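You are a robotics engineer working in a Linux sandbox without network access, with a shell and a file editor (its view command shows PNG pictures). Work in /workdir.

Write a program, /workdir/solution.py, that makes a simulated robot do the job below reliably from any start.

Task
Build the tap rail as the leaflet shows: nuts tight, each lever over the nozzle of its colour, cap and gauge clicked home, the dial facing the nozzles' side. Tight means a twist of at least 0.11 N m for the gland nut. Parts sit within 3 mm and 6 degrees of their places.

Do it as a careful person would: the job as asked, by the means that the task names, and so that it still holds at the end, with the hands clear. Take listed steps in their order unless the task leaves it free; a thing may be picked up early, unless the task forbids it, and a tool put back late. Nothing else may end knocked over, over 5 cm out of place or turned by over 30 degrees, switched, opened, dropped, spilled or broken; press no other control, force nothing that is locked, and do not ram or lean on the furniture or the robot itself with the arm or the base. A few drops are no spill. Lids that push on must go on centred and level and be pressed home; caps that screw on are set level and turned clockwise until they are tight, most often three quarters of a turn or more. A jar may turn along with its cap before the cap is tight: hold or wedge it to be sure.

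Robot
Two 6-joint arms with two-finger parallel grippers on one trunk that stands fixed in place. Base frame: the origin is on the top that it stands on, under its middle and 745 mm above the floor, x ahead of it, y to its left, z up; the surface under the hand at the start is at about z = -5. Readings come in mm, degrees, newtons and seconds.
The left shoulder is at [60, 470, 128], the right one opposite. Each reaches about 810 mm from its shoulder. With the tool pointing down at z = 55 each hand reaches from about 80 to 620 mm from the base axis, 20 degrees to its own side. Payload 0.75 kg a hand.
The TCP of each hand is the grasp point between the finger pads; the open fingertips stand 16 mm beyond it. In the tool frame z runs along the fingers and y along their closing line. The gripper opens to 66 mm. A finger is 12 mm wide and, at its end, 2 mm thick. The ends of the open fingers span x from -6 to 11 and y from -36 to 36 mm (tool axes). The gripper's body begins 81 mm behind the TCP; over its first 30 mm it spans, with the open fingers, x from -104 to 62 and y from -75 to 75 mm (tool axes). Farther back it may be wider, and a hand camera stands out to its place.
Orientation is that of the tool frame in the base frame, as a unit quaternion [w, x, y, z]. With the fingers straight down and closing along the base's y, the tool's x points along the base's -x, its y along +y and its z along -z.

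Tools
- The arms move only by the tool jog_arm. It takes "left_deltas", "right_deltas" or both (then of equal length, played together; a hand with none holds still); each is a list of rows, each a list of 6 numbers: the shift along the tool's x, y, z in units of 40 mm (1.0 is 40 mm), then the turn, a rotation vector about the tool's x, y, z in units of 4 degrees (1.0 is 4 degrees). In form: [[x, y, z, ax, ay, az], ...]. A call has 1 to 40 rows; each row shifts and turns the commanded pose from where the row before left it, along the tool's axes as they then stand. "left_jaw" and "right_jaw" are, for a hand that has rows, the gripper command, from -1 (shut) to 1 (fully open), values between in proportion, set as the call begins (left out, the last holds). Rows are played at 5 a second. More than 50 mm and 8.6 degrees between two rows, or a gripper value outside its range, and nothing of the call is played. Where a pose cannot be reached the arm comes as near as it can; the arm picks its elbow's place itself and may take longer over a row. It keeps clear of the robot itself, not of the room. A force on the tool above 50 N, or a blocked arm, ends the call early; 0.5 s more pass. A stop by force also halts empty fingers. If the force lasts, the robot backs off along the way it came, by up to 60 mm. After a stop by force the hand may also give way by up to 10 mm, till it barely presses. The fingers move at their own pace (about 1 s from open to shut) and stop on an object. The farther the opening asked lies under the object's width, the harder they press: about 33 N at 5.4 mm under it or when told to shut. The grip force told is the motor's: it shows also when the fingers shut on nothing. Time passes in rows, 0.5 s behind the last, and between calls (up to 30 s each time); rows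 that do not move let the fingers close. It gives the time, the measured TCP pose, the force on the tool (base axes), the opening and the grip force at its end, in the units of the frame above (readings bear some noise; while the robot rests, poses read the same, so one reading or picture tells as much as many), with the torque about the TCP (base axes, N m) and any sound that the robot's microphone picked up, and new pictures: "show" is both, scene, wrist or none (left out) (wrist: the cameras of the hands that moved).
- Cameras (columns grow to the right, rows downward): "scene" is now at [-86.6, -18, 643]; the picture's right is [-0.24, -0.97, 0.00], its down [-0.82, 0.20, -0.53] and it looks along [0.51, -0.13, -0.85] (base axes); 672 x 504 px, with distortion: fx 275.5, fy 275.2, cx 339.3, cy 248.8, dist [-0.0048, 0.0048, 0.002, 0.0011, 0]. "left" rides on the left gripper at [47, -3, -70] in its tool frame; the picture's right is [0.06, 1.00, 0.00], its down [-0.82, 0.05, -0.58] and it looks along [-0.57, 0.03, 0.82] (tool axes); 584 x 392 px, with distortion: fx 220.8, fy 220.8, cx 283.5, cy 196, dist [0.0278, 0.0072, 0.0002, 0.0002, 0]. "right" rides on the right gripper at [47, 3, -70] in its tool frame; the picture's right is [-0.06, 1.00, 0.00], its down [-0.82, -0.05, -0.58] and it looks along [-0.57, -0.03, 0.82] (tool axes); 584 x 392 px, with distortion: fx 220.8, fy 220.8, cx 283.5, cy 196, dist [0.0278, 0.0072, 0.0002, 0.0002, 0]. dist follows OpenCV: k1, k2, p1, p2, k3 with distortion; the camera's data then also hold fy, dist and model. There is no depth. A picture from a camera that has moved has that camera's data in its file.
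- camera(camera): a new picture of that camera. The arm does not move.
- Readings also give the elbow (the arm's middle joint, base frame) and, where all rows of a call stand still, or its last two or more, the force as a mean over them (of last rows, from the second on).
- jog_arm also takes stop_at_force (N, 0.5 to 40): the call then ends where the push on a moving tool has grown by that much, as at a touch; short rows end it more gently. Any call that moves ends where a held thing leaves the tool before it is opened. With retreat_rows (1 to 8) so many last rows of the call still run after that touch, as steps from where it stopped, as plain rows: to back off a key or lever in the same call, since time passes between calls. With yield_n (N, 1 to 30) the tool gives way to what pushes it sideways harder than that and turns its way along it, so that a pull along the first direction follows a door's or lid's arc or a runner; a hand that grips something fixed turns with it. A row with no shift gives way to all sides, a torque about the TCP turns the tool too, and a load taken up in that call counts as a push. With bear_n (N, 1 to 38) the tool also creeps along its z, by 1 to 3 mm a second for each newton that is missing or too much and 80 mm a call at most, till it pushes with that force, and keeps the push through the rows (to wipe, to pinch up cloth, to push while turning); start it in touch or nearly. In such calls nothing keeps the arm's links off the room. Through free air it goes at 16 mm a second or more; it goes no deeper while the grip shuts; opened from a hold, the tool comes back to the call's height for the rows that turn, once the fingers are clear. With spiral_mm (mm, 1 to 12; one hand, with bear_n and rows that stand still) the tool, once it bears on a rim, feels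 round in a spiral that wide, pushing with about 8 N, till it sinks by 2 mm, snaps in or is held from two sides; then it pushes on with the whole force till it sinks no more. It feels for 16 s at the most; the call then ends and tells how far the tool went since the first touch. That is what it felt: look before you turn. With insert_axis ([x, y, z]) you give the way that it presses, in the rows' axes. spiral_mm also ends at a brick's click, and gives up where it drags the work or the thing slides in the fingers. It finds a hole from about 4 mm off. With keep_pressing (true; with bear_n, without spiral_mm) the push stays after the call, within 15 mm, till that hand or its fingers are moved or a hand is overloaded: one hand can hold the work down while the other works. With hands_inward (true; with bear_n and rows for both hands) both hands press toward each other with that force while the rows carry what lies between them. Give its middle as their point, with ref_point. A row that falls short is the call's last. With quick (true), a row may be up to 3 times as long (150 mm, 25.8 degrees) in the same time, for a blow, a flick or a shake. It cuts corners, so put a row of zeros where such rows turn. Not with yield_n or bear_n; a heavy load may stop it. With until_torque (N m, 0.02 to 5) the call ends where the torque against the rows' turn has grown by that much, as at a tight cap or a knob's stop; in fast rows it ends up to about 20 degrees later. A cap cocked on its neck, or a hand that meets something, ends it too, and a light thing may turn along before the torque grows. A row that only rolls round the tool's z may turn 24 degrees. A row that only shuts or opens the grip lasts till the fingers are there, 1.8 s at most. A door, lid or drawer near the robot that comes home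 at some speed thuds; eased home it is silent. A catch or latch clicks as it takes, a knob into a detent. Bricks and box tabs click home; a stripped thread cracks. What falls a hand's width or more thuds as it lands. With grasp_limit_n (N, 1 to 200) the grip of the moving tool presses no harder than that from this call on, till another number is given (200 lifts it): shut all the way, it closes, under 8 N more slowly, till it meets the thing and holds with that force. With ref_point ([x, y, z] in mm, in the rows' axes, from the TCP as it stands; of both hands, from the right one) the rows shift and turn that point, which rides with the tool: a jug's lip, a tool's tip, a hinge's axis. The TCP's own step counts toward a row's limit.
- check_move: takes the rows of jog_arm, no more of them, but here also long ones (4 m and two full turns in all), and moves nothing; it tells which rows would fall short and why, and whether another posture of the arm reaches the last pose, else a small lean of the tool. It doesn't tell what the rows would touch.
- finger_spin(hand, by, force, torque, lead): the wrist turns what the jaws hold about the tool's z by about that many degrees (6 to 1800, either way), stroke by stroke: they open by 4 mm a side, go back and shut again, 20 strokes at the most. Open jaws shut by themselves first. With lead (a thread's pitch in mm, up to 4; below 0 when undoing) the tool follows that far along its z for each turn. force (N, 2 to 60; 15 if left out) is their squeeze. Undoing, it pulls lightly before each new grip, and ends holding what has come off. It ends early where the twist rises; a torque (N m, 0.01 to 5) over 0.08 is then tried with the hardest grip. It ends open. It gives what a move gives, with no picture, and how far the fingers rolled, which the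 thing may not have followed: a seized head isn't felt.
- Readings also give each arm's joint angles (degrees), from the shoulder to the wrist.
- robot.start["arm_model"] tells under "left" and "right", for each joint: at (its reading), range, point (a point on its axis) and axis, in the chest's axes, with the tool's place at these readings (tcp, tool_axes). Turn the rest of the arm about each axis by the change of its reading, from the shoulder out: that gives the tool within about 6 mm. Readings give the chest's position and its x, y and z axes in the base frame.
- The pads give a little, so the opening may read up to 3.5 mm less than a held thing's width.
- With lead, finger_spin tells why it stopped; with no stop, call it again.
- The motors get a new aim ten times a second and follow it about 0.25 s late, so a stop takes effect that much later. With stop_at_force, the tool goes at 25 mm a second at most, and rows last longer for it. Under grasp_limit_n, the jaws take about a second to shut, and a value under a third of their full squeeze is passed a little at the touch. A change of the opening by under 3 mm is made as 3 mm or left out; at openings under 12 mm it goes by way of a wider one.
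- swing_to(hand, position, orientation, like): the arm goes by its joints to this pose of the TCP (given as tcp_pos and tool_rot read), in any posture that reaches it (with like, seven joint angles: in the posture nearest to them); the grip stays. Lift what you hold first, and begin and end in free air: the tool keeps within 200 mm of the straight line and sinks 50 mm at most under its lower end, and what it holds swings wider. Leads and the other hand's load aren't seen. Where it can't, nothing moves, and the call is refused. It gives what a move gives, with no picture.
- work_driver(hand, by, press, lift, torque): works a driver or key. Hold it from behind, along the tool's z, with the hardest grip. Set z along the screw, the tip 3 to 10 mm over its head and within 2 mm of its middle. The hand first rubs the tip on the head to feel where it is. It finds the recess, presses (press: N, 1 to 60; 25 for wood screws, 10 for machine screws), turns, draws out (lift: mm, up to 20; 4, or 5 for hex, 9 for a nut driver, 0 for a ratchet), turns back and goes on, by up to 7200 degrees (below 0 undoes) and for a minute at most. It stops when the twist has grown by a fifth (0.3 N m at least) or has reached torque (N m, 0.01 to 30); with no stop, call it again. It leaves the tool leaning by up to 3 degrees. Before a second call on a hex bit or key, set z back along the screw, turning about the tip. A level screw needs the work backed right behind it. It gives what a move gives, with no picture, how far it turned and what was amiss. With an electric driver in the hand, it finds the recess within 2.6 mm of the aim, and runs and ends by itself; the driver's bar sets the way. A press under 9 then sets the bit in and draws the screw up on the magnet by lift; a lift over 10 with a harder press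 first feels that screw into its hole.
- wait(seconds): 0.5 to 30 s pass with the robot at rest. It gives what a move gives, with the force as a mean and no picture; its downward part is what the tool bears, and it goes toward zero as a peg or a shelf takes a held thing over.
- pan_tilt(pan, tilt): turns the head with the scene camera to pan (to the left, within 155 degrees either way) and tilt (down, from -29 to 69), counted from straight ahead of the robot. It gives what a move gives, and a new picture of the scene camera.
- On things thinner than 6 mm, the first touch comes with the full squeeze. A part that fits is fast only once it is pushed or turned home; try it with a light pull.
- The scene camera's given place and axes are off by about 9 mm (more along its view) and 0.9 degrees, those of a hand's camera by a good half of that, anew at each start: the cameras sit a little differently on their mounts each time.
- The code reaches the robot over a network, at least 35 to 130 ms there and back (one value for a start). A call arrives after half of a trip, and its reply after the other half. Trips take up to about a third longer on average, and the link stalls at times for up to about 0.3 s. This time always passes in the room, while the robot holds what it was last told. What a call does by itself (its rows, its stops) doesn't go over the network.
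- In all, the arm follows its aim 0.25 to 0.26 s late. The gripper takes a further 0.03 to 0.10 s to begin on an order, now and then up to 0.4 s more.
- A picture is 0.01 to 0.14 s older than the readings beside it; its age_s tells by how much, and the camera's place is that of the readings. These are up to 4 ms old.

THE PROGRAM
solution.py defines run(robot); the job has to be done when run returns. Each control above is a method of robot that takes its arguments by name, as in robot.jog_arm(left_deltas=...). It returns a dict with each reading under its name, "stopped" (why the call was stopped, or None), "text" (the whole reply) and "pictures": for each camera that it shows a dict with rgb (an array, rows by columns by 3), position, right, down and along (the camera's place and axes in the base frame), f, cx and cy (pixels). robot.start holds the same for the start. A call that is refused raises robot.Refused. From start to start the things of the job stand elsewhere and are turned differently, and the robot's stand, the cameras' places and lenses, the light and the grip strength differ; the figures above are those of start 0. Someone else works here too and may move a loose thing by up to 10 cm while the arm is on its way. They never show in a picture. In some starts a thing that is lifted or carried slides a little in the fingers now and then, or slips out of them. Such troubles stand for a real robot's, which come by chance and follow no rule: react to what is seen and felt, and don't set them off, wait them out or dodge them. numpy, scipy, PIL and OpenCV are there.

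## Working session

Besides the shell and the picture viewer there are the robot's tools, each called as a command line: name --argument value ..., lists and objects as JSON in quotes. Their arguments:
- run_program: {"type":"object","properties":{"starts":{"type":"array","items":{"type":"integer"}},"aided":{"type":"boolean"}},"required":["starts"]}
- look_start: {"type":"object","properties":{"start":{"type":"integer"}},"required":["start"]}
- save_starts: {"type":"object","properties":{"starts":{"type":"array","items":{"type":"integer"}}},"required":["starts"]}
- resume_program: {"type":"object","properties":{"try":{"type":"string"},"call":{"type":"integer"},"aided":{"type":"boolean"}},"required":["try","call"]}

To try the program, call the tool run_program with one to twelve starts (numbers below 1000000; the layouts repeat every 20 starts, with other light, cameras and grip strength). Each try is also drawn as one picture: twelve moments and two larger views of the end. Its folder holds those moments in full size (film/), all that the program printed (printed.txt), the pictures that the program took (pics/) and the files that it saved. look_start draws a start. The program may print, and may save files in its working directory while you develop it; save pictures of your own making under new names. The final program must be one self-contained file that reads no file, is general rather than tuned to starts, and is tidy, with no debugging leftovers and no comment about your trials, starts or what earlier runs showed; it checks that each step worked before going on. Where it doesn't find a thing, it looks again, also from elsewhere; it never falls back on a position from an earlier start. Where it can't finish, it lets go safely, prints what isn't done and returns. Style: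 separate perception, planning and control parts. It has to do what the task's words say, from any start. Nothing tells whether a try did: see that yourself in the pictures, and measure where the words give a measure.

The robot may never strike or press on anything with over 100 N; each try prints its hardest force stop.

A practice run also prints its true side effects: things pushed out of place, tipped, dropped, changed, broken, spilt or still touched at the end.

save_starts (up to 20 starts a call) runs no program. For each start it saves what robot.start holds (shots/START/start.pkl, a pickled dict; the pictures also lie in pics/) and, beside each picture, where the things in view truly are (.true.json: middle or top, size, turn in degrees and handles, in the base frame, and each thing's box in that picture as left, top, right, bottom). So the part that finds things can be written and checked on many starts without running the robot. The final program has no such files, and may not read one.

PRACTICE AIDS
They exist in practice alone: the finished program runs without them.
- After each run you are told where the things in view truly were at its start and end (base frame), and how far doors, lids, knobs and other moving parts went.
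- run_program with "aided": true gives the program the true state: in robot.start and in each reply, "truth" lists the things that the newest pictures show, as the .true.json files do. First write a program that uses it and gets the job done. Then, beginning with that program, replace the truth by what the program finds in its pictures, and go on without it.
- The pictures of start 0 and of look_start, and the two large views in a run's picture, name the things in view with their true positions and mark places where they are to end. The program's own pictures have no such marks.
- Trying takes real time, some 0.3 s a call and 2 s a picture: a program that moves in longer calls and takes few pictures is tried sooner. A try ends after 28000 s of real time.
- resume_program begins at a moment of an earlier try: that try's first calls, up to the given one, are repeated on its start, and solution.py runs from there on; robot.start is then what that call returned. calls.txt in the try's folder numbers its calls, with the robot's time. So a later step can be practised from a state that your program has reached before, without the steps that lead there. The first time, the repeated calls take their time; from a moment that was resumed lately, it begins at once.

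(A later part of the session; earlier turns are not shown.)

```bash
cd /workdir && wc -l src/*.py dev/*.py && cat src/00_head.py src/10_geometry.py src/20_shape.py
```

```text
    10 src/00_head.py
    82 src/10_geometry.py
   127 src/20_shape.py
   154 src/25_models.py
   111 src/27_kinds.py
   102 src/30_linkage.py
   260 src/40_view.py
   112 src/45_survey.py
    98 src/50_bench.py
   219 src/55_parts.py
    72 src/60_paths.py
   169 src/65_grips.py
   182 src/70_arm.py
   252 src/80_crew.py
   326 src/85_hands.py
   186 src/90_job.py
     1 dev/_res.py
    70 dev/c2.py
    32 dev/common.py
    32 dev/d1.py
     7 dev/d1v.py
    29 dev/d2.py
    10 dev/d2v.py
   111 dev/dbg.py
    24 dev/ds.py
    23 dev/e1.py
    26 dev/e2.py
    37 dev/e3.py
    36 dev/e4.py
    31 dev/e5.py
    25 dev/e6.py
    28 dev/e7.py
    18 dev/ed.py
    57 dev/explib.py
   107 dev/fitcore.py
    36 dev/g1.py
    21 dev/kin.py
    33 dev/logbot.py
    30 dev/m1.py
    12 dev/m10.py
    32 dev/m11.py
    22 dev/m12.py
     9 dev/m13.py
    20 dev/m14.py
     7 dev/m15.py
    18 dev/m16.py
    25 dev/m17.py
    27 dev/m18.py
    36 dev/m19.py
    26 dev/m2.py
    19 dev/m20.py
    13 dev/m3.py
    22 dev/m4.py
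    32 dev/m5.py
     7 dev/m6.py
    19 dev/m7.py
    36 dev/m8.py
    52 dev/m9.py
    16 dev/names.py
     8 dev/nv.py
    31 dev/short.py
     8 dev/show.py
    10 dev/t.py
     4 dev/t2.py
    16 dev/viewlog.py
    87 dev/x0.py
    25 dev/x1.py
    25 dev/x2.py
    26 dev/x3.py
    36 dev/x4.py
    46 dev/x5.py
    20 dev/x6.py
    26 dev/x7.py
  4104 total
import collections
import contextlib
import copy
import itertools
import math

import cv2
import numpy as np
from scipy.spatial import cKDTree
from scipy.spatial.transform import Rotation
# ----------------------------------------------------------------------------
# Geometry. Lengths are in mm, angles in degrees, poses are 4 x 4 matrices.
# ----------------------------------------------------------------------------

X, Y, Z = np.eye(3)


def unit(v):
    v = np.asarray(v, float)
    return v / np.maximum(np.linalg.norm(v, axis=-1, keepdims=True), 1e-12)


def rotation(vector):
    """Rotation matrix of a rotation vector in degrees."""
    return cv2.Rodrigues(np.radians(np.asarray(vector, float)))[0]


def rotation_vector(matrix):
    return Rotation.from_matrix(matrix[:3, :3]).as_rotvec(degrees=True)


def pose(position=(0, 0, 0), matrix=None):
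    result = np.eye(4)
    result[:3, 3] = position
    if matrix is not None:
        result[:3, :3] = matrix
    return result


def shift(x, y, z):
    return pose((x, y, z))


def turn(axis, angle):
    return pose(matrix=rotation(np.asarray(axis, float) * angle))


def inverse(p):
    return np.linalg.inv(p)


def apply(p, points):
    return np.asarray(points, float) @ p[:3, :3].T + p[:3, 3]


def nudge(p, step):
    """The pose shifted by step[:3] and turned about its own origin by step[3:]."""
    return pose(p[:3, 3] + step[:3], rotation(step[3:]) @ p[:3, :3])


def difference(p, reference):
    """The step that nudges reference onto p."""
    return np.r_[p[:3, 3] - reference[:3, 3], rotation_vector(p[:3, :3] @ reference[:3, :3].T)]


def angle_between(a, b):
    return math.degrees(math.acos(float(np.clip(unit(a) @ unit(b), -1, 1))))


def alignment(a, b):
    """The smallest rotation that takes direction a to direction b."""
    axis = np.cross(a, b)
    if np.linalg.norm(axis) < 1e-9:
        axis = np.cross(a, X if abs(unit(a)[0]) < 0.9 else Y)
    return rotation(unit(axis) * angle_between(a, b))


def heading(direction):
    return math.degrees(math.atan2(direction[1], direction[0]))


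def wrap(angle, period=360.0):
    return (angle + period / 2) % period - period / 2


def distance(a, b):
    return float(np.linalg.norm(np.asarray(a, float) - np.asarray(b, float)))


def level(p, z=0.0):
    """The upright pose at height z with the same place and heading."""
    return pose((*p[:2, 3], z), rotation(Z * heading(p[:3, 0])))


class Shape:
    """A rigid thing made of frusta and boxes, with the edges that a camera sees of it.

    An edge is a row of points, each with its step along the edge and a polarity:
    1 where the left of the edge, seen from outside, is the darker side, 0 where
    that isn't known.
    """

    def __init__(self):
        self.points, self.steps = np.zeros((0, 3)), np.zeros((0, 3))
        self.polarity = np.zeros(0)
        self.cone_frames, self.cones = np.zeros((0, 4, 4)), np.zeros((0, 5))
        self.box_frames, self.boxes = np.zeros((0, 4, 4)), np.zeros((0, 3))

    def edge(self, points, steps, polarity=0):
        self.points = np.vstack([self.points, points])
        self.steps = np.vstack([self.steps, steps])
        self.polarity = np.r_[self.polarity, np.broadcast_to(polarity, len(points))]

    def line(self, a, b, count, polarity=0):
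        a, step = np.array(a, float), np.subtract(b, a) / count
        self.edge(a + np.outer(np.arange(count) + 0.5, step), np.tile(step, (count, 1)), polarity)

    def loop(self, corners, counts, polarity=0):
        for a, b, count in zip(corners, np.roll(corners, -1, axis=0), itertools.cycle(counts)):
            if count:
                self.line(a, b, count, polarity)

    def rectangle(self, low, high, z, counts, polarity=0):
        (x0, y0), (x1, y1) = low, high
        self.loop([(x0, y0, z), (x1, y0, z), (x1, y1, z), (x0, y1, z)], counts, polarity)

    def ring(self, radius, z, count, polarity=0, frame=np.eye(4)):
        t = (np.arange(count) + 0.5) * 2 * np.pi / count
        points = np.c_[radius * np.cos(t), radius * np.sin(t), np.full(count, z)]
        steps = np.c_[-np.sin(t), np.cos(t), 0 * t] * 2 * np.pi * radius / count
        self.edge(apply(frame, points), steps @ frame[:3, :3].T, polarity)

    def cone(self, r0, z0, r1, z1, count=0, frame=np.eye(4)):
        """A frustum about the frame's z, with count points on each side of its silhouette."""
        self.cone_frames = np.vstack([self.cone_frames, [frame]])
        self.cones = np.vstack([self.cones, [r0, z0, r1, z1, count]])

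    def box(self, low, high, frame=np.eye(4)):
        middle = frame @ pose(np.add(low, high) / 2)
        self.box_frames = np.vstack([self.box_frames, [middle]])
        self.boxes = np.vstack([self.boxes, np.subtract(high, low) / 2])

    def add(self, other, frame=np.eye(4), edges=True):
        if edges:
            self.edge(apply(frame, other.points), other.steps @ frame[:3, :3].T, other.polarity)
        self.cone_frames = np.vstack([self.cone_frames, frame @ other.cone_frames])
        self.cones = np.vstack([self.cones, other.cones * [1, 1, 1, 1, edges]])
        self.box_frames = np.vstack([self.box_frames, frame @ other.box_frames])
        self.boxes = np.vstack([self.boxes, other.boxes])
        return self

    def near(self, point, reach):
        """The solids and edges that come within reach of a point."""
        close, result = np.linalg.norm(self.points - point, axis=1) < reach, Shape()
        result.edge(self.points[close], self.steps[close], self.polarity[close])
        close = self._distances(point)[:, 0] < reach
        boxes, cones = close[:len(self.boxes)], close[len(self.boxes):]
        result.box_frames, result.boxes = self.box_frames[boxes], self.boxes[boxes]
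        result.cone_frames, result.cones = self.cone_frames[cones], self.cones[cones]
        return result

    def outline(self, eye):
        """Points, steps and polarities of all edges and silhouettes, hidden or not."""
        points, steps = [self.points], [self.steps]
        for frame, (r0, z0, r1, z1, count) in zip(self.cone_frames, self.cones):
            if not count:
                continue
            e = (eye - frame[:3, 3]) @ frame[:3, :3]
            at_eye = r0 + (r1 - r0) * (e[2] - z0) / (z1 - z0)
            spread = math.acos(max(-1, min(1, at_eye / max(math.hypot(e[0], e[1]), 1e-6))))
            for angle in math.atan2(e[1], e[0]) + np.array([spread, -spread]):
                out = np.array([math.cos(angle), math.sin(angle), 0])
                step = ((r1 - r0) * out + (z1 - z0) * Z) / count
                row = r0 * out + z0 * Z + np.outer(np.arange(count) + 0.5, step)
                points.append(apply(frame, row))
                steps.append(np.tile(frame[:3, :3] @ step, (int(count), 1)))
        points = np.vstack(points)
        polarity = np.r_[self.polarity, np.zeros(len(points) - len(self.polarity))]
        return points, np.vstack(steps), polarity

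    @staticmethod
    def _local(frames, points):
        """The points' x, y and z in each of the frames."""
        axes = frames[:, :3, :3].transpose(2, 0, 1)
        return axes @ np.reshape(points, (-1, 3)).T - (axes * frames[:, :3, 3]).sum(2, keepdims=True)

    def hides(self, points, eye, skin=0.25):
        """Which points the solids, less their skin, hide from the eye."""
        p = self._local(self.box_frames, np.vstack([points, eye]))
        p, d = p[..., :-1], p[..., -1:] - p[..., :-1] + 1e-9
        half = self.boxes.T[..., None] - skin
        a, b = (-half - p) / d, (half - p) / d
        hidden = (np.minimum(a, b).max(0, initial=0) < np.maximum(a, b).min(0, initial=1)).any(0)

        p = self._local(self.cone_frames, np.vstack([points, eye]))
        p, d = p[..., :-1], p[..., -1:] - p[..., :-1] + 1e-9
        r0, z0, r1, z1 = self.cones.T[:4, :, None]
        a, b = (z0 + skin - p[2]) / d[2], (z1 - skin - p[2]) / d[2]
        enter, leave = np.maximum(np.minimum(a, b), 0), np.minimum(np.maximum(a, b), 1)
        slope = (r1 - r0) / (z1 - z0)
        radius, growth = r0 - skin + slope * (p[2] - z0), slope * d[2]
        a = d[0] ** 2 + d[1] ** 2 - growth ** 2 + 1e-9
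        b = p[0] * d[0] + p[1] * d[1] - radius * growth
        c = p[0] ** 2 + p[1] ** 2 - radius ** 2
        t = np.array([enter, np.minimum(np.maximum(-b / a, enter), leave), leave])
        return hidden | (((a * t + 2 * b) * t + c < 0).any(0) & (enter < leave) & (z1 - z0 > 2 * skin)).any(0)

    def _distances(self, points):
        q = np.abs(self._local(self.box_frames, points)) - self.boxes.T[..., None]
        boxes = np.sqrt((np.maximum(q, 0) ** 2).sum(0)) + np.minimum(q.max(0), 0)
        x, y, z = self._local(self.cone_frames, points)
        r0, z0, r1, z1 = self.cones.T[:4, :, None]
        radius = r0 + (r1 - r0) * ((z - z0) / (z1 - z0)).clip(0, 1)
        q = np.array([np.maximum(z0 - z, z - z1), np.sqrt(x * x + y * y) - radius])
        return np.vstack([boxes, np.sqrt((np.maximum(q, 0) ** 2).sum(0)) + np.minimum(q.max(0), 0)])

    def clearance(self, points):
        """Distance of each point from the nearest solid, below zero inside it."""
        return self._distances(points).min(0, initial=1e3)
```

```bash
cd /workdir && cat src/25_models.py src/27_kinds.py src/30_linkage.py
```

```text
# ----------------------------------------------------------------------------
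# The things of the job. The rail's frame has x from the spigot to the socket,
# the nozzles toward -y, and its origin under the middle of the plate.
# ----------------------------------------------------------------------------

BOSSES = (-66.0, 0.0, 66.0)
SPIGOT, SOCKET = -120.0, 120.0
BAR_TOP, BOSS_TOP, SPIGOT_TOP, SOCKET_TOP = 28.1, 54.0, 45.0, 44.6
BOARD_TOP = 10.0
THREAD_PITCH, NUT_DOWN, TIGHT = 1.0, 46.0, 0.27

# The holder rings on each parts board: x, y, outer and inner radius, and top.
HOLDERS = {"left": [(x, 70.6, 17.6, 10.3, 26.0) for x in (-65.4, 0, 65.4)], "right": [(0, 60.5, 14.1, 7.0, 25.0)]}


def rail_shape():
    s = Shape()
    s.box((-145.3, -38.3, 0), (145.3, 38.3, 7.2))
    s.rectangle((-145.3, -38.3), (145.3, 38.3), 7.2, [24, 8])
    s.box((-137.3, -14.9, 7.2), (137.3, 14.9, BAR_TOP))
    s.rectangle((-137.3, -14.9), (137.3, 14.9), BAR_TOP, [48, 8])
    for x in BOSSES:
        boss, nozzle = shift(x, 0, 0), shift(x, 0, 19.5) @ turn(X, 90)
        s.cone(15, BAR_TOP, 15, 46.2, 3, boss)
        s.cone(12.6, 46.2, 12.6, BOSS_TOP, 2, boss)
        s.ring(15, BAR_TOP, 20, 0, boss)
        s.ring(15, 46.2, 16, 0, boss)
        s.ring(12.6, BOSS_TOP, 20, 0, boss)
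        s.ring(10.75, BOSS_TOP, 28, 1, boss)
        s.cone(8.1, 14.9, 8.1, 21, 1, nozzle)
        s.ring(8.1, 21, 10, 0, nozzle)
        s.cone(4.5, 21, 4.5, 39.2, 5, nozzle)
    s.cone(4.5, 14.9, 4.5, 39.2, 5, shift(-100, 0, 19.5) @ turn(X, -90))
    spigot, socket = shift(SPIGOT, 0, 0), shift(SOCKET, 0, 0)
    s.cone(10, BAR_TOP, 10, 33, 1, spigot)
    s.cone(6, 33, 6, SPIGOT_TOP, 3, spigot)
    s.ring(10, 33, 20, 0, spigot)
    s.ring(3.2, SPIGOT_TOP, 12, 1, spigot)
    s.cone(11, BAR_TOP, 11, SOCKET_TOP, 4, socket)
    s.ring(11, BAR_TOP, 20, 0, socket)
    s.ring(11, SOCKET_TOP, 20, 0, socket)
    s.ring(6.9, SOCKET_TOP, 18, 1, socket)
    return s


def board_shape(holders):
    """A parts board with its wooden border and its holder rings."""
    s = Shape()
    s.box((-100, -110, 0), (100, 110, BOARD_TOP))
    s.rectangle((-99.7, -109.7), (99.7, 109.7), BOARD_TOP, [24])
    s.rectangle((-93.6, -103.6), (93.6, 103.6), BOARD_TOP, [24], 1)
    for x, y, outer, inner, top in holders:
        s.cone(outer, BOARD_TOP, outer, top, 0, shift(x, y, 0))
        s.ring(outer, top, 24, 0, shift(x, y, 0))
        s.ring(inner, top, 16, 1, shift(x, y, 0))
    return s


def leaflet_shape():
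    """The leaflet: a sheet that leans back from its front edge, and the stand behind it."""
    s, lean = Shape(), turn(X, -27)
    s.box((-210, 0, 0), (210, 85, 297), lean)
    s.box((-210, 90, 0), (210, 193, 170))
    s.loop(apply(lean, [(-210, 0, 0), (210, 0, 0), (210, 0, 297), (-210, 0, 297)]), [30, 20], -1)
    return s


def robot_shape():
    """What stands of the robot on the table: the head's pole and the arms' feet."""
    s = Shape()
    s.cone(62, -10, 62, 25)
    s.cone(40, 25, 40, 650)
    for y in (-470, 470):
        s.box((-140, y - 110, -10), (176, y + 110, 4))
        s.cone(104, 0, 104, 22, 0, shift(60, y, 0))
        s.cone(76, 22, 76, 165, 0, shift(60, y, 0))
    return s


def room_shape():
    """The table under the middle of the work place, and the bounds that the arms stay within."""
    s = Shape()
    s.box((-1000, -1000, -100), (1000, 1000, 0))
    s.box((345, -1000, 0), (1000, 1000, 1000))
    for y in (-1000, 710):
        s.box((-1000, y, 0), (1000, y + 290, 1000))
    return s


def plug_shape():
    """A plug. Its stem ends in a flat key whose long side runs along y, like the plug's bore."""
    s = Shape()
    s.cone(8.5, 0, 10, 24, 8)
    s.cone(5.95, 24, 5.95, 45, 7)
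    for radius, z, count in (8.5, 0, 18), (10, 24, 24), (5.95, 24, 10), (5.95, 45, 14):
        s.ring(radius, z, count)
    s.box((-3.2, -4.4, 45), (3.2, 4.4, 55))
    s.rectangle((-3.2, -4.4), (3.2, 4.4), 55, [7, 9])
    for x, y in itertools.product((-3.2, 3.2), (-4.4, 4.4)):
        s.line((x, y, 45), (x, y, 55), 4)
    return s


def nut_shape():
    s = Shape()
    s.cone(18, 0, 18, 12.2, 4)
    s.cone(18, 12.2, 16.65, 14)
    for radius, z, count in (17.9, 0, 32), (18, 12.2, 32), (16.65, 14, 32), (6.55, 14, 20):
        s.ring(radius, z, count)
    s.ring(14, 0, 28, 1, turn(X, 180))
    return s


def cap_shape():
    s = Shape()
    s.cone(11.1, 0, 11.1, 15.6, 6)
    s.cone(11.1, 15.6, 9.7, 18.8)
    s.cone(9.7, 18.8, 3, 20)
    for radius, z, count in (11.1, 0, 24), (11.1, 15.6, 24), (9.7, 18.8, 20):
        s.ring(radius, z, count)
    s.ring(6.6, 0, 18, 1, turn(X, 180))
    return s


def lever_shape():
    """A lever, with its hole about z and its handle toward -y."""
    s = Shape()
    s.box((-9.95, -10, 0), (9.95, 9.8, 14))
    s.box((-6.2, -45.8, 0), (6.2, -10, 14))
    side = [(9.95, 9.8), (9.95, -8.8), (5.85, -15), (6.8, -45.8)]
    plan = side + [(-x, y) for x, y in side[::-1]]
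    for z in (0.25, 13.75):
        s.loop([(x, y, z) for x, y in plan], [7, 3, 10, 5, 10, 3, 7, 7])
    hole = [(-3.85, -5.15, 0), (3.85, -5.15, 0), (3.85, 5.15, 0), (-3.85, 5.15, 0)]
    for frame in shift(0, 0, 14), turn(Y, 180):
        s.loop(apply(frame, hole), [4, 5], 1)
    return s


def gauge_shape():
    """The gauge, with z from the tip of its stem upward and its dial toward -y."""
    s, body = Shape(), shift(0, 0, 51.5) @ turn(X, -90)
    s.cone(24, -6.3, 24, 10.4, 6, body)
    s.cone(25, -11.2, 25, -6.3, 2, body)
    for radius, z, count in (22.8, -11.2, 36), (25, -11.2, 44), (25, -6.3, 44), (24, 10.4, 44):
        s.ring(radius, z, count, 0, body)
    s.cone(6.05, 0, 6.05, 15.9, 6)
    s.cone(9.1, 15.9, 9.1, 24, 4)
    s.cone(5, 24, 5, 28)
    for radius, z, count in (6.05, 0, 12), (9.1, 15.9, 16), (9.1, 24, 16):
        s.ring(radius, z, count)
    return s


# Where a part can be pinched: a closing line of None is any line across its axis. The depths say
# how far the fingertips may reach beyond the point, the best first. A rough hold only serves to
# carry the part to another place on the table.
Hold = collections.namedtuple("Hold", "point closing width depths rough", defaults=[False])


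class Kind:
    """A sort of part.

    hue is that of its colour (None for grey). rests are the turns in which it lies on a level
    floor, the most useful first, and leans those in which it may lean on something. In its twin
    poses it is the same as before; after one of its mix_ups, each a pivot and a turn, it only
    looks much the same.
    """

    def __init__(self, name, shape, hue, rests, leans, twins, mix_ups, holds):
        self.name, self.shape, self.hue, self.twins, self.holds = name, shape, hue, twins, holds
        self.rests, self.leans = ([pose(matrix=rotation(v)) for v in turns] for turns in (rests, leans))
        self.round = holds[0].closing is None
        self.middle = (shape.points.min(0) + shape.points.max(0)) / 2
        self.radius = np.linalg.norm(shape.points - self.middle, axis=1).max()
        self.mix_ups = mix_ups + [(self.middle, 25 * axis) for axis in (X, -X, Y, -Y)]
        lattice = self.middle + np.array(list(itertools.product(range(-39, 40, 3), repeat=3)))
        core = lattice[shape.clearance(lattice) < -2]
        self.core = core[::1 + 2 * (len(core) // 400)]

    def standing(self, attitude, spot):
        """The pose with that attitude whose bulk is over spot and whose lowest point is level with it."""
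        turned = pose(matrix=attitude[:3, :3])
        foot = np.r_[apply(turned, self.core).mean(0)[:2], apply(turned, self.shape.points)[:, 2].min()]
        return pose(spot - foot) @ turned

    def settled(self, place):
        """The pose tipped about its middle into the nearest of the rests."""
        up = place[2, :3]
        spins = [turn(Z, 90 - heading(up))] if self.round else self.twins
        nearest = max(((rest @ spin)[2, :3] for rest in self.rests for spin in spins), key=up.dot)
        return place @ pose(self.middle, alignment(nearest, up)) @ pose(-self.middle)


def yaws(step):
    return [turn(Z, angle) for angle in range(0, 360, step)]


def lever_kind(colour, hue):
    return Kind(f"{colour} lever", LEVER, hue,
                rests=[(0, 0, 0), (4, 90, 4)], leans=[(18, 0, 0), (-18, 0, 0), (0, 35, 0), (0, -35, 0)],
                twins=[np.eye(4), shift(0, 0, 14) @ turn(Y, 180)],
                mix_ups=[((0, -18, 7), v) for v in (180 * Z, 90 * Y, 50 * Y, -50 * Y)],
                holds=[Hold((0, 0, 7), X, 19.9, (5.5, 3.5, 2)), Hold((0, -29, 7), X, 12.6, (5.5, 3), True),
                       Hold((0, -14, 7), Z, 14, (6, 3), True), Hold((0, -18, 7), Y, 55.6, (4, 2), True)])


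RAIL, LEVER = rail_shape(), lever_shape()
OVERTURNS = [180 * X, 90 * X, -90 * X, 90 * Y, -90 * Y]
PLUG = Kind("taper plug", plug_shape(), 63,
            rests=[(0, 0, 0), (86.5, 0, 0)], leans=[(62, 0, 0), (105, 0, 0)], twins=yaws(180),
            mix_ups=[((0, 0, 24), v) for v in (180 * X, 30 * Z, 60 * Z, 90 * Z, 120 * Z, 150 * Z)],
            holds=[Hold((0, 0, 36), None, 12, (9, 7, 5, 3.5)), Hold((0, 0, 18), None, 20, (7, 4), True),
                   Hold((0, 0, 27.5), Z, 55, (4, 2), True)])
NUT = Kind("gland nut", nut_shape(), None,
           rests=[(0, 0, 0), (90, 0, 0), (180, 0, 0)], leans=[(27, 0, 0), (55, 0, 0)], twins=yaws(15),
           mix_ups=[((0, 0, 7), 180 * X)], holds=[Hold((0, 0, 7), None, 36, (5.5, 3.5, 2))])
CAP = Kind("blanking cap", cap_shape(), 37,
           rests=[(0, 0, 0), (90, 0, 0), (180, 0, 0)], leans=[(35, 0, 0)], twins=yaws(15),
           mix_ups=[((0, 0, 10), v) for v in OVERTURNS], holds=[Hold((0, 0, 9), None, 22.2, (6, 4, 2.5))])
GAUGE = Kind("pressure gauge", gauge_shape(), 66,
             rests=[(90, 0, 0), (-90, 0, 0)], leans=[(72, 0, 0), (108, 0, 0), (88, 16, -16), (88, -16, 16)],
             twins=[np.eye(4)], mix_ups=[((0, 0, 51.5), v) for v in [180 * Z, *np.outer(range(10, 360, 20), Y)]],
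             holds=[Hold((0, 0, 51.5), X, 48.5, (7, 5, 3)), Hold((0, 0, 60), Y, 22, (9,))])
LEVERS = [lever_kind("red", 7), lever_kind("yellow", 80), lever_kind("blue", -125)]
KIT = collections.Counter([PLUG, NUT] * len(BOSSES) + LEVERS + [CAP, GAUGE])


class Part:
    """A part and its pose. While it is held it has a hold, and a grasp: its pose in the tool's frame."""

    def __init__(self, kind, place):
        self.kind, self.shape, self.pose = kind, kind.shape, place
        self.grasp, self.hold, self.seat = None, None, None
        self.fast, self.adjustments, self.sunk = False, 0, 0.0

    @property
    def middle(self):
        return apply(self.pose, self.kind.core).mean(0)


class Seat:
    """A place on a landmark that takes a part from above.

    A part that is more than its play off the middle is stopped at the height rim; else it sinks to home.
    """

    def __init__(self, kind, base, x, y, rim, home, play):
        self.kind, self.base, self.x, self.y, self.rim, self.home, self.play = kind, base, x, y, rim, home, play
        self.droop = shift(0, 0.7, 0.7) @ turn(X, 5.3) if kind in LEVERS else np.eye(4)

    def pose(self, yaw=0.0):
        return self.base.pose @ shift(self.x, self.y, self.home) @ turn(Z, yaw)

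    def holds(self, part):
        """Whether a part is down in the seat, and upright."""
        error = self.error(part)
        return error[2] < 3.5 and np.linalg.norm(error[3:5]) < 9

    def error(self, part):
        """The shift and turn by which a part, or the nearest of its twins, is off the seat."""
        errors = [difference(inverse(self.pose()) @ part.pose @ twin, np.eye(4)) for twin in self.kind.twins]
        return min(errors, key=lambda error: np.linalg.norm(error[3:]))


# ----------------------------------------------------------------------------
# The robot: its joints, and the outline and bulk of its hands.
# ----------------------------------------------------------------------------

DOWN = np.diag([-1.0, 1.0, -1.0])
FULL_OPENING = 66.0
FINGERTIP = 17.5
PAD_X = 3.0


class Linkage:
    """One arm's waist, shoulder, elbow, forearm roll, wrist pitch and wrist roll."""

    LINKS = [(0, 0, 0), (0, 0, 0), (60, 0, 300), (0, 0, 0), (0, 0, 300), (0, 0, 0)]
    AXES = [Z, Y, Y, Z, Y, Z]
    HAND = 199.7
    LOW = np.array([-150, -70, 32, -120, 14, -168])
    HIGH = np.array([150, 64, 168, 120, 120, 168])

    def __init__(self, side):
        self.sign = 1 if side == "right" else -1
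        self.shoulder = np.array([60.0, -470.0 * self.sign, 128.0])

    def frames(self, joints):
        frame, result = pose(self.shoulder), []
        for link, axis, angle in zip(self.LINKS, self.AXES, joints):
            frame = frame @ pose(link, rotation(axis * angle))
            result.append(frame)
        return result

    def tool(self, joints):
        return self.frames(joints)[-1] @ shift(0, 0, self.HAND)

    def joints(self, tools, stretch=598.5):
        """The joint angles, elbow up, that bring the tool to each pose, or as near as the wrist may stretch."""
        wrist = tools[..., :3, 3] - self.HAND * tools[..., :3, 2] - self.shoulder
        x, y, z = np.moveaxis(wrist, -1, 0)
        upper, lower, crank = math.hypot(60, 300), 300.0, math.atan2(60, 300)
        span = np.minimum(np.linalg.norm(wrist, axis=-1), min(stretch, upper + lower))
        inner = np.arccos(np.clip((upper ** 2 + span ** 2 - lower ** 2) / (2 * upper * span), -1, 1))
        outer = np.arccos(np.clip((span ** 2 - upper ** 2 - lower ** 2) / (2 * upper * lower), -1, 1))
        waist, shoulder, elbow = np.arctan2(y, x), np.arctan2(np.hypot(x, y), z) - inner - crank, outer + crank
        rows = np.moveaxis(tools[..., :3, :3], (-2, -1), (0, 1))
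        outward, across = (np.cos(a) * rows[0] + np.sin(a) * rows[1] for a in (waist, waist + np.pi / 2))
        under, along = (np.cos(a) * outward - np.sin(a) * rows[2]
                        for a in (shoulder + elbow, shoulder + elbow - np.pi / 2))
        hand = np.arctan2(across[2], under[2]), np.arccos(along[2].clip(-1, 1)), np.arctan2(along[1], -along[0])
        return np.degrees(np.stack([waist, shoulder, elbow, *hand], -1))

    def margin(self, joints):
        """How many degrees the joints are inside the range that is used."""
        return np.minimum(joints - self.LOW, self.HIGH - joints).min(-1)

    def jacobian(self, joints):
        """The tool's shift (mm) and turn (degrees) for each degree of each joint."""
        frames = self.frames(joints)
        axes = np.array([frame[:3, :3] @ axis for frame, axis in zip(frames, self.AXES)])
        levers = apply(frames[-1], (0, 0, self.HAND)) - np.array(frames)[:, :3, 3]
        return np.c_[np.radians(np.cross(axes, levers)), axes].T

    def sag(self, joints):
        """The moment of the arm's weight on each joint, as a share of that at full stretch."""
        pitch = np.radians([joints[1], joints[1] + joints[2]])
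        frames = self.frames(joints)
        hand = frames[-1][:3, 2]
        forward = hand @ rotation(Z * joints[0])[:, 0]
        elbow = 0.85 * np.sin(pitch[1]) + 0.15 * forward
        return np.array([0, 0.6 * np.sin(pitch[0] + 0.18) + 0.4 * elbow, elbow, 0,
                         np.cross(hand, -Z) @ frames[4][:3, 1], 0])


def finger_corners(opening, side):
    """Corners of a finger as its camera sees them: outer edge, the tip's two ends, inner edge."""
    corners = np.array([(14.5, 12.6, -12), (8.4, -0.1, 17.5), (-1.9, -0.1, 17.6), (-19.5, 4.2, -38)])
    return (corners + Y * 0.51 * opening) * [1, side, 1]


def finger_outline(opening):
    shape = Shape()
    for side in (1, -1):
        outer, front, back, inner = finger_corners(opening, side)
        shape.line(outer, front, 16, side)
        shape.line(front, back, 5, side)
        shape.line(back, inner, 26, side)
    return shape


def hand_balls(opening):
    """Rows of x, y, z and radius in the tool frame that stand for the fingers and the gripper."""
    balls = []
    for z in (17.5, 13, 8, 2, -5, -13, -22, -32, -44, -56, -70):
        back, front, thick = (np.interp(-z, [-17.5, 12, 48], v) for v in
                              ([-3, -12, -27], [9, 16, 28], [2.5, 12.6, 24]))
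        for x in np.linspace(back, front, 3 if z > 0 else 5):
            for y in itertools.product((-1, 1), (0.51 * opening, 0.51 * opening + thick)):
                balls.append((x, y[0] * y[1], z, 0 if z > 0 else 1.5))
    balls += [(x, y, -93, 14) for x in (-12, 12) for y in range(-66, 67, 22)]
    balls += [(50, 0, -80, 19), (35, 0, -112, 16), (-55, 0, -115, 16), (0, 0, -135, 42), (0, 0, -195, 46)]
    balls += [(x, y, z, 21) for x, z in ((-80, -132), (-106, -124)) for y in (-18, 18)]
    return np.array(balls, float)
```

```bash
cd /workdir && cat src/40_view.py src/45_survey.py
```

```text
# ----------------------------------------------------------------------------
# Perception: pictures, and the fitting of a shape's edges to them.
# ----------------------------------------------------------------------------

def stated_camera_pose(picture):
    u, _, vt = np.linalg.svd(np.c_[picture["right"], picture["down"], picture["along"]])
    return pose(picture["position"], u @ vt)


class View:
    """A picture with its lens, the camera's pose, the arm's read joints and a mask of what the fingers cover."""

    def __init__(self, picture, camera_pose=None, joints=None):
        self.pose, self.joints = stated_camera_pose(picture) if camera_pose is None else camera_pose, joints
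        self.focal = np.array([picture["f"], picture.get("fy", picture["f"])], float)
        self.centre = np.array([picture["cx"], picture["cy"]], float)
        self.distortion = np.array(picture.get("dist", np.zeros(5)), float)
        self.rgb = np.asarray(picture["rgb"])
        self.size = np.array(self.rgb.shape[1::-1])
        self.covered = np.ones(self.rgb.shape[:2], bool)
        self.covered[2:-2, 2:-2] = False
        self.image = cv2.GaussianBlur(self.rgb.astype(np.float32), (0, 0), 0.6)
        steps = np.linalg.norm(np.diff(self.image[:self.size[1] // 3:3], axis=1), axis=2)
        self.noise = max(float(np.median(steps)), 1.0)
        colours = self.image[:self.size[1] // 2:4, ::4].reshape(-1, 3) + 1
        colours = colours[colours.min(1) >= min(35, np.median(colours.min(1)))]
        self.grey = np.median(colours / colours.mean(1, keepdims=True), axis=0)
        self.edge_maps, self.closing_line, self.half_gap = {}, np.zeros(4), 0.0

    def seen_from(self, camera_pose):
        other = copy.copy(self)
        other.pose = camera_pose
        return other

    @property
    def eye(self):
        return self.pose[:3, 3]

    def edges(self, tolerance):
        if tolerance not in self.edge_maps:
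            self.edge_maps[tolerance] = EdgeMap(self, tolerance)
        return self.edge_maps[tolerance]

    def sharpness(self, points):
        """1 for points near enough to make out a part, 0 for those too far away."""
        return np.clip((420 - np.linalg.norm(points - self.eye, axis=1)) / 100, 0, 1)

    def local(self, points):
        return (points - self.eye) @ self.pose[:3, :3]

    def through_lens(self, x, y, z):
        """The column and row at which a point in the camera's frame appears."""
        depth = np.maximum(z, 0.4 * np.maximum(np.abs(x), np.abs(y)) + 1e-3)
        x, y = x / depth, y / depth
        (k1, k2, p1, p2, k3), (fx, fy), (cx, cy) = self.distortion.tolist(), self.focal.tolist(), self.centre.tolist()
        r = x * x + y * y
        gain = np.maximum(1 + r * (k1 + r * (k2 + r * k3)), 0.6) + 2 * (p1 * y + p2 * x)
        return (x * gain + p2 * r) * fx + cx, (y * gain + p1 * r) * fy + cy

    def project(self, points):
        return np.array(self.through_lens(*self.local(points).T)).T

    def on_plane(self, pixels, z):
        """Where the rays through these pixels meet the level plane at height z."""
        lens = np.array([[self.focal[0], 0, self.centre[0]], [0, self.focal[1], self.centre[1]], Z])
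        flat = cv2.undistortPoints(np.array(pixels, float).reshape(-1, 1, 2), lens, self.distortion)
        rays = np.c_[flat.reshape(-1, 2), np.ones(len(flat))] @ self.pose[:3, :3].T
        return self.eye + rays * ((z - self.eye[2]) / np.minimum(rays[:, 2], -1e-3))[:, None]

    def index(self, columns, rows):
        """The number of the nearest pixel, counted row by row."""
        width, height = self.size.tolist()
        return (rows + 0.5).clip(0, height - 1).astype(np.int32) * width + (columns + 0.5).clip(0, width - 1).astype(np.int32)

    def shows(self, pixels):
        return ~self.covered.take(self.index(*pixels.T))

    def between_fingers(self, points):
        return np.abs(self.local(points) @ self.closing_line[:3] + self.closing_line[3]) < self.half_gap

    def sample(self, pixels):
        return cv2.remap(self.image, pixels.astype(np.float32), None, cv2.INTER_LINEAR, borderMode=cv2.BORDER_REPLICATE)

    def tints(self, pixels):
        """The colours at these pixels against the table's grey, as complex numbers whose angle is the hue."""
        columns, rows = np.rint(pixels).astype(int).T
        red, green, blue = np.log(self.image[rows, columns] / self.grey + 12).T
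        return red - green + 1j * (green - blue)

    def grain(self, colours):
        """How much such colours change from pixel to pixel by noise and by the texture of things."""
        return np.hypot(self.noise, 0.008 * colours.sum(-1))

    def nearest_edges(self, pixels, normals, polarity, reach):
        """Offset along each normal to the likeliest edge within reach, and trust in it (0..1)."""
        offsets = np.arange(-math.ceil(reach * 2) - 2, math.ceil(reach * 2) + 3) * 0.5
        tangents = normals[:, ::-1] * [-1, 1]
        line = pixels[:, None] + offsets[:, None] * normals[:, None]
        left, middle, right = (self.sample(line + k * tangents[:, None]) for k in (-1, 0, 1))
        profile = (left + middle + right) / 3
        change = profile[:, 2:] - profile[:, :-2]
        across = np.linalg.norm(change, axis=2)
        along = np.linalg.norm(right - left, axis=2)[:, 2:-2] / 2
        before, peak, after = across[:, :-2], across[:, 1:-1], across[:, 2:]
        offsets = offsets[2:-2]
        valid = (peak >= before) & (peak > after) & (change.sum(2)[:, 1:-1] * polarity[:, None] >= 0)
        trust = valid * np.clip((peak / self.grain(profile[:, 2:-2]) - 1.5) / 3.5, 0, 1)
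        trust *= np.clip(2 - 3 * along / (peak + 1e-6), 0, 1)
        merit = trust * peak ** 0.4 * np.exp(-(offsets / reach) ** 2)
        best = np.arange(len(pixels)), merit.argmax(1)
        curve = np.minimum(before[best] - 2 * peak[best] + after[best], -1e-6)
        return offsets[best[1]] + 0.25 * (before[best] - after[best]) / curve * valid[best], trust[best]


Edges = collections.namedtuple("Edges", "pixels jacobian offset trust length")
Fit = collections.namedtuple("Fit", "pose support length information")

WIDE = (12, 9, 7, 5, 3.5, 2.5, 2, 1.5)
NEAR = (6, 4, 3, 2, 1.5)


def visible_outline(shape, place, view, clutter=None):
    """The shape's edge points that the view should show: place, pixel, normal, length, polarity."""
    eye = apply(inverse(place), view.eye)
    points, steps, polarity = shape.outline(eye)
    world = apply(place, points)
    pixels = view.project(world)
    keep = np.flatnonzero(view.shows(pixels) | view.between_fingers(world) & (np.abs(2 * pixels / view.size - 1) < 0.98).all(1))
    keep = keep[~shape.hides(points[keep], eye)] if len(keep) else keep
    if clutter is not None and len(keep):
        keep = keep[~clutter.hides(world[keep], view.eye, skin=1.5)]
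    step = (view.project(apply(place, points[keep] + 0.1 * steps[keep])) - pixels[keep]) * 10
    normals = unit(step)[:, ::-1] * [-1, 1]
    return world[keep], pixels[keep], normals, np.linalg.norm(step, axis=1), polarity[keep]


def match_edges(shape, place, view, reach, clutter=None):
    world, pixels, normals, length, polarity = visible_outline(shape, place, view, clutter)
    if not len(world):
        return Edges(pixels, np.zeros((0, 6)), length, length, length)
    offset, trust = view.nearest_edges(pixels, normals, polarity, reach)
    p = view.local(world)
    flat = normals * view.focal / p[:, 2:]
    by_shift = np.c_[flat, -(flat * p[:, :2]).sum(1) / p[:, 2]] @ view.pose[:3, :3].T
    by_turn = np.radians(np.cross(world - place[:3, 3], by_shift))
    return Edges(pixels, np.c_[by_shift, by_turn], offset, trust, np.minimum(length, 5.0))


def spread(sigmas, frame=np.eye(4)):
    """Information matrix of a pose known to these sigmas (3 shifts, 3 turns) along a frame's axes."""
    axes = np.kron(np.eye(2), frame[:3, :3])
    return axes @ np.diag(1 / np.square(np.array(sigmas, float))) @ axes.T


def fit(shape, views, start, prior, reaches=NEAR, clutter=None, anchor=None):
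    """Moves the shape from start till its edges lie on those in the views.

    prior is the information with which the shape is held at anchor (start if left out).
    The support is the share of the visible outline that then has an edge under it.
    """
    place, anchor = start, start if anchor is None else anchor
    for reach in reaches:
        parts = [match_edges(shape, place, view, reach, clutter) for view in views]
        edges = Edges(*(np.concatenate(column) for column in zip(*parts)))
        pull, step = prior @ difference(place, anchor), np.zeros(6)
        scale = 0.3 * reach
        for _ in range(4):
            miss = edges.offset - edges.jacobian @ step
            weight = edges.trust * edges.length / 8 / (scale ** 2 + miss ** 2)
            information = edges.jacobian.T @ (weight[:, None] * edges.jacobian)
            step = np.linalg.solve(information + prior, edges.jacobian.T @ (weight * edges.offset) - pull)
        place = nudge(place, step)
    agree = edges.trust * np.clip(2 - 1.6 * np.abs(edges.offset - edges.jacobian @ step), 0, 1)
    length = edges.length.sum()
    return Fit(place, float(agree @ edges.length / max(length, 1.0)), float(length), information)


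def anchored(view, known):
    """The view with its camera's pose corrected by the known things that it shows."""
    seen = Shape().add(known, inverse(view.pose))
    found = fit(seen, [view], view.pose, spread([1.5, 1.5, 1.5, 0.4, 0.4, 0.4]))
    return view.seen_from(view.pose @ inverse(found.pose) @ view.pose)


def mask_fingers(view, tool, opening):
    """Marks what the fingers may cover in a hand's view."""
    mask = np.zeros(view.covered.shape, np.uint8)
    for side in (1, -1):
        outer, front, back, inner = view.project(apply(tool, finger_corners(opening, side)))
        below = back + (inner - back) * 4
        beside = outer + (side * 2000, -60)
        polygon = [outer, front, back, below, (beside[0], below[1]), beside]
        cv2.fillPoly(mask, [np.rint(polygon).astype(np.int32)], 1)
    view.covered |= cv2.dilate(mask, np.ones((7, 7), np.uint8)) > 0
    view.closing_line, view.half_gap = (inverse(tool) @ view.pose)[1], opening / 2 + 0.5


class EdgeMap:
    """For each of eight directions, how surely an edge runs that way near each pixel."""

    def __init__(self, view, tolerance):
        dx, dy = (cv2.Sobel(view.image, cv2.CV_32F, *d) / 8 for d in ((1, 0), (0, 1)))
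        doubled = (dx * dx - dy * dy).sum(2) + 2j * (dx * dy).sum(2)
        size = np.sqrt(np.abs(doubled)).astype(np.float32)
        crest = size > 0.6 * cv2.dilate(size, np.ones((3, 3), np.uint8))
        self.contrast = size / view.grain(view.image) * crest * ~view.covered
        self.direction = doubled / (np.abs(doubled) + 1e-6)
        strength = np.clip((self.contrast - 1.2) / 3, 0, 1)
        disc = cv2.getStructuringElement(cv2.MORPH_ELLIPSE, (2 * tolerance + 1,) * 2)
        layers = []
        for k in range(8):
            agree = np.cos(np.angle(doubled) - k * np.pi / 4).clip(0) ** 3
            layer = cv2.dilate((strength * agree).astype(np.float32), disc)
            layers.append(cv2.GaussianBlur(layer, (0, 0), 0.4 + 0.5 * tolerance))
        layers = np.array(layers)
        self.layers = (layers - 0.5 * layers.mean(0)) * ~view.covered

    def sweep(self, view, shape, place, shifts, most=150):
        """For the shape at each of these shifts from place: edge found, and outline in view (px)."""
        eye = apply(inverse(place), view.eye)
        points, steps, _ = shape.outline(eye)
        keep = np.flatnonzero(~shape.hides(points, eye))
        stride = math.ceil(len(keep) / most)
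        points, steps = apply(place, points[keep[::stride]]), steps[keep[::stride]] @ place[:3, :3].T
        step = view.project(points + steps / 2) - view.project(points - steps / 2)
        layer = np.rint(np.arctan2(step[:, 0], -step[:, 1]) * 8 / np.pi).astype(int) % 8
        x, y, z = (view.local(points).T.astype(np.float32)[:, None]
                   + (shifts @ view.pose[:3, :3]).T.astype(np.float32)[..., None])
        index = view.index(*view.through_lens(x, y, z))
        weight = np.minimum(np.linalg.norm(step, axis=1), 6.0) * stride
        return self.layers.take(index + layer * view.covered.size) @ weight, ~view.covered.take(index) @ weight


def grid(half_x, half_y, step):
    """Level shifts that cover a rectangle."""
    xs, ys = (np.arange(-(half // step), half // step + 1) * step for half in (half_x, half_y))
    return np.array([(x, y, 0.0) for x in xs for y in ys])


def likely_places(shape, views, places, shifts, count, slack=1.8, apart=8.0):
    """The best poses among all the places under all the shifts, by the edges that they explain."""
    maps = [view.edges(round(np.clip(slack * view.focal[0] / distance(view.eye, places[0][:3, 3]), 1, 3)))
            for view in views]
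    found = []
    for place in places:
        edge, outline = np.sum([m.sweep(view, shape, place, shifts) for m, view in zip(maps, views)], axis=0)
        score = edge / (outline + 0.25 * outline.max() + 1)
        for _ in range(min(count, 3)):
            best = score.argmax()
            found.append((score[best], pose(shifts[best]) @ place))
            score[np.linalg.norm(shifts - shifts[best], axis=1) < apart] = -1
    chosen = []
    for _, place in sorted(found, key=lambda item: -item[0]):
        if all(np.abs(difference(place, other)).max() > apart for other in chosen):
            chosen.append(place)
            if len(chosen) == count:
                break
    return chosen


def carry(lever):
    """Maps a shift and turn at one point to those at the point that lies lever away."""
    result = np.eye(6)
    result[:3, 3:] = np.radians(np.cross(np.eye(3), lever)).T
    return result


class Calibration:
    """How an arm's true joints and its camera's true mount differ from the stated ones."""

    DOUBT = np.r_[[2.0] * 6, 0.6, 0.6, 0.3, 7.0, 5.0, 7.0, 0.6, 0.6, 0.6]
    YIELDING = [1, 2, 4]

    def __init__(self, linkage, stated_mount):
        self.linkage, self.stated_mount = linkage, stated_mount
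        self.values = np.zeros(len(self.DOUBT))

    @property
    def mount(self):
        return nudge(self.stated_mount, self.values[9:])

    def joint_errors(self, joints):
        """Each joint's error for each unit of the first nine values: its offset and its sag."""
        return np.c_[np.eye(6), np.diag(self.linkage.sag(joints))[:, self.YIELDING]]

    def true(self, read):
        return read + self.joint_errors(read) @ self.values[:9]

    def read(self, true):
        guess = true - self.values[:6]
        return guess + true - self.true(guess)

    def camera(self, read):
        return self.linkage.tool(self.true(read)) @ self.mount


class Landmark:
    """Something large that stands level on the table."""

    DOUBT = np.array([25.0, 25.0, 10.0, 4.0])

    def __init__(self, shape, place):
        self.shape, self.pose, self.guess = shape, place, place


Sighting = collections.namedtuple("Sighting", "calibration joints landmark seen weight")


class Survey:
    """Finds the arms' calibrations and the landmarks' poses that best explain all sightings."""

    def __init__(self, calibrations):
        self.calibrations, self.landmarks, self.sightings = list(calibrations), [], []
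        self.covariance = np.diag(np.concatenate([c.DOUBT for c in self.calibrations]) ** 2)

    def add(self, calibration, joints, landmark, view, found):
        """Takes in the fit of a landmark, or of the hand's own fingers if landmark is None."""
        floor = [0.3, 0.2, 0.7, 0.3, 0.3, 0.3] if landmark is None else [0.15] * 3 + [0.08] * 3
        covariance = np.linalg.inv(found.information + 1e-6 * np.eye(6)) + np.diag(floor) ** 2
        axes = np.kron(np.eye(2), view.pose[:3, :3])
        weight = axes.T @ np.linalg.inv(covariance) @ axes
        if landmark is not None and landmark not in self.landmarks:
            self.landmarks.append(landmark)
        self.sightings.append(Sighting(calibration, joints, landmark, inverse(view.pose) @ found.pose, weight))
        for _ in range(4):
            self._improve()

    def _columns(self, item):
        if isinstance(item, Calibration):
            return 15 * self.calibrations.index(item) + np.arange(15)
        first = 15 * len(self.calibrations) + 1 + 3 * self.landmarks.index(item)
        return np.array([first, first + 1, 15 * len(self.calibrations), first + 2])

    def _linearise(self, sighting, size):
        """A sighting's error, its derivatives by all unknowns, and its weight."""
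        calibration, slope = sighting.calibration, np.zeros((6, size))
        columns, tool, target = self._columns(calibration), np.eye(4), np.eye(4)
        if sighting.landmark is not None:
            joints = calibration.true(sighting.joints)
            tool, target = calibration.linkage.tool(joints), sighting.landmark.pose
            slope[:, columns[:9]] = (carry(target[:3, 3] - tool[:3, 3]) @ calibration.linkage.jacobian(joints)
                                     @ calibration.joint_errors(sighting.joints))
            slope[:, self._columns(sighting.landmark)] = -np.eye(6)[:, [0, 1, 2, 5]]
        camera = tool @ calibration.mount
        slope[:, columns[9:]] = carry(target[:3, 3] - camera[:3, 3]) @ np.kron(np.eye(2), tool[:3, :3])
        axes = np.kron(np.eye(2), camera[:3, :3])
        return difference(camera @ sighting.seen, target), slope, axes @ sighting.weight @ axes.T

    def _improve(self):
        size = 15 * len(self.calibrations) + 1 + 3 * len(self.landmarks)
        normal, pull = np.eye(size) * 1e-6, np.zeros(size)
        priors = [(c, c.values, c.DOUBT) for c in self.calibrations]
        priors += [(m, difference(m.pose, m.guess)[[0, 1, 2, 5]], m.DOUBT) for m in self.landmarks]
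        for item, off, doubt in priors:
            columns = self._columns(item)
            normal[columns, columns] += doubt ** -2
            pull[columns] += off / doubt ** 2
        for sighting in self.sightings:
            error, slope, weight = self._linearise(sighting, size)
            weight = weight / math.sqrt(1 + error @ weight @ error / 12)
            normal += slope.T @ weight @ slope
            pull += slope.T @ weight @ error
        self.covariance = np.linalg.inv(normal)
        step = -self.covariance @ pull
        for calibration in self.calibrations:
            calibration.values = calibration.values + step[self._columns(calibration)]
        for landmark in self.landmarks:
            x, y, z, yaw = step[self._columns(landmark)]
            landmark.pose = nudge(landmark.pose, np.array([x, y, z, 0, 0, yaw]))
            landmark.pose[2, 3] = self.landmarks[0].pose[2, 3]
```

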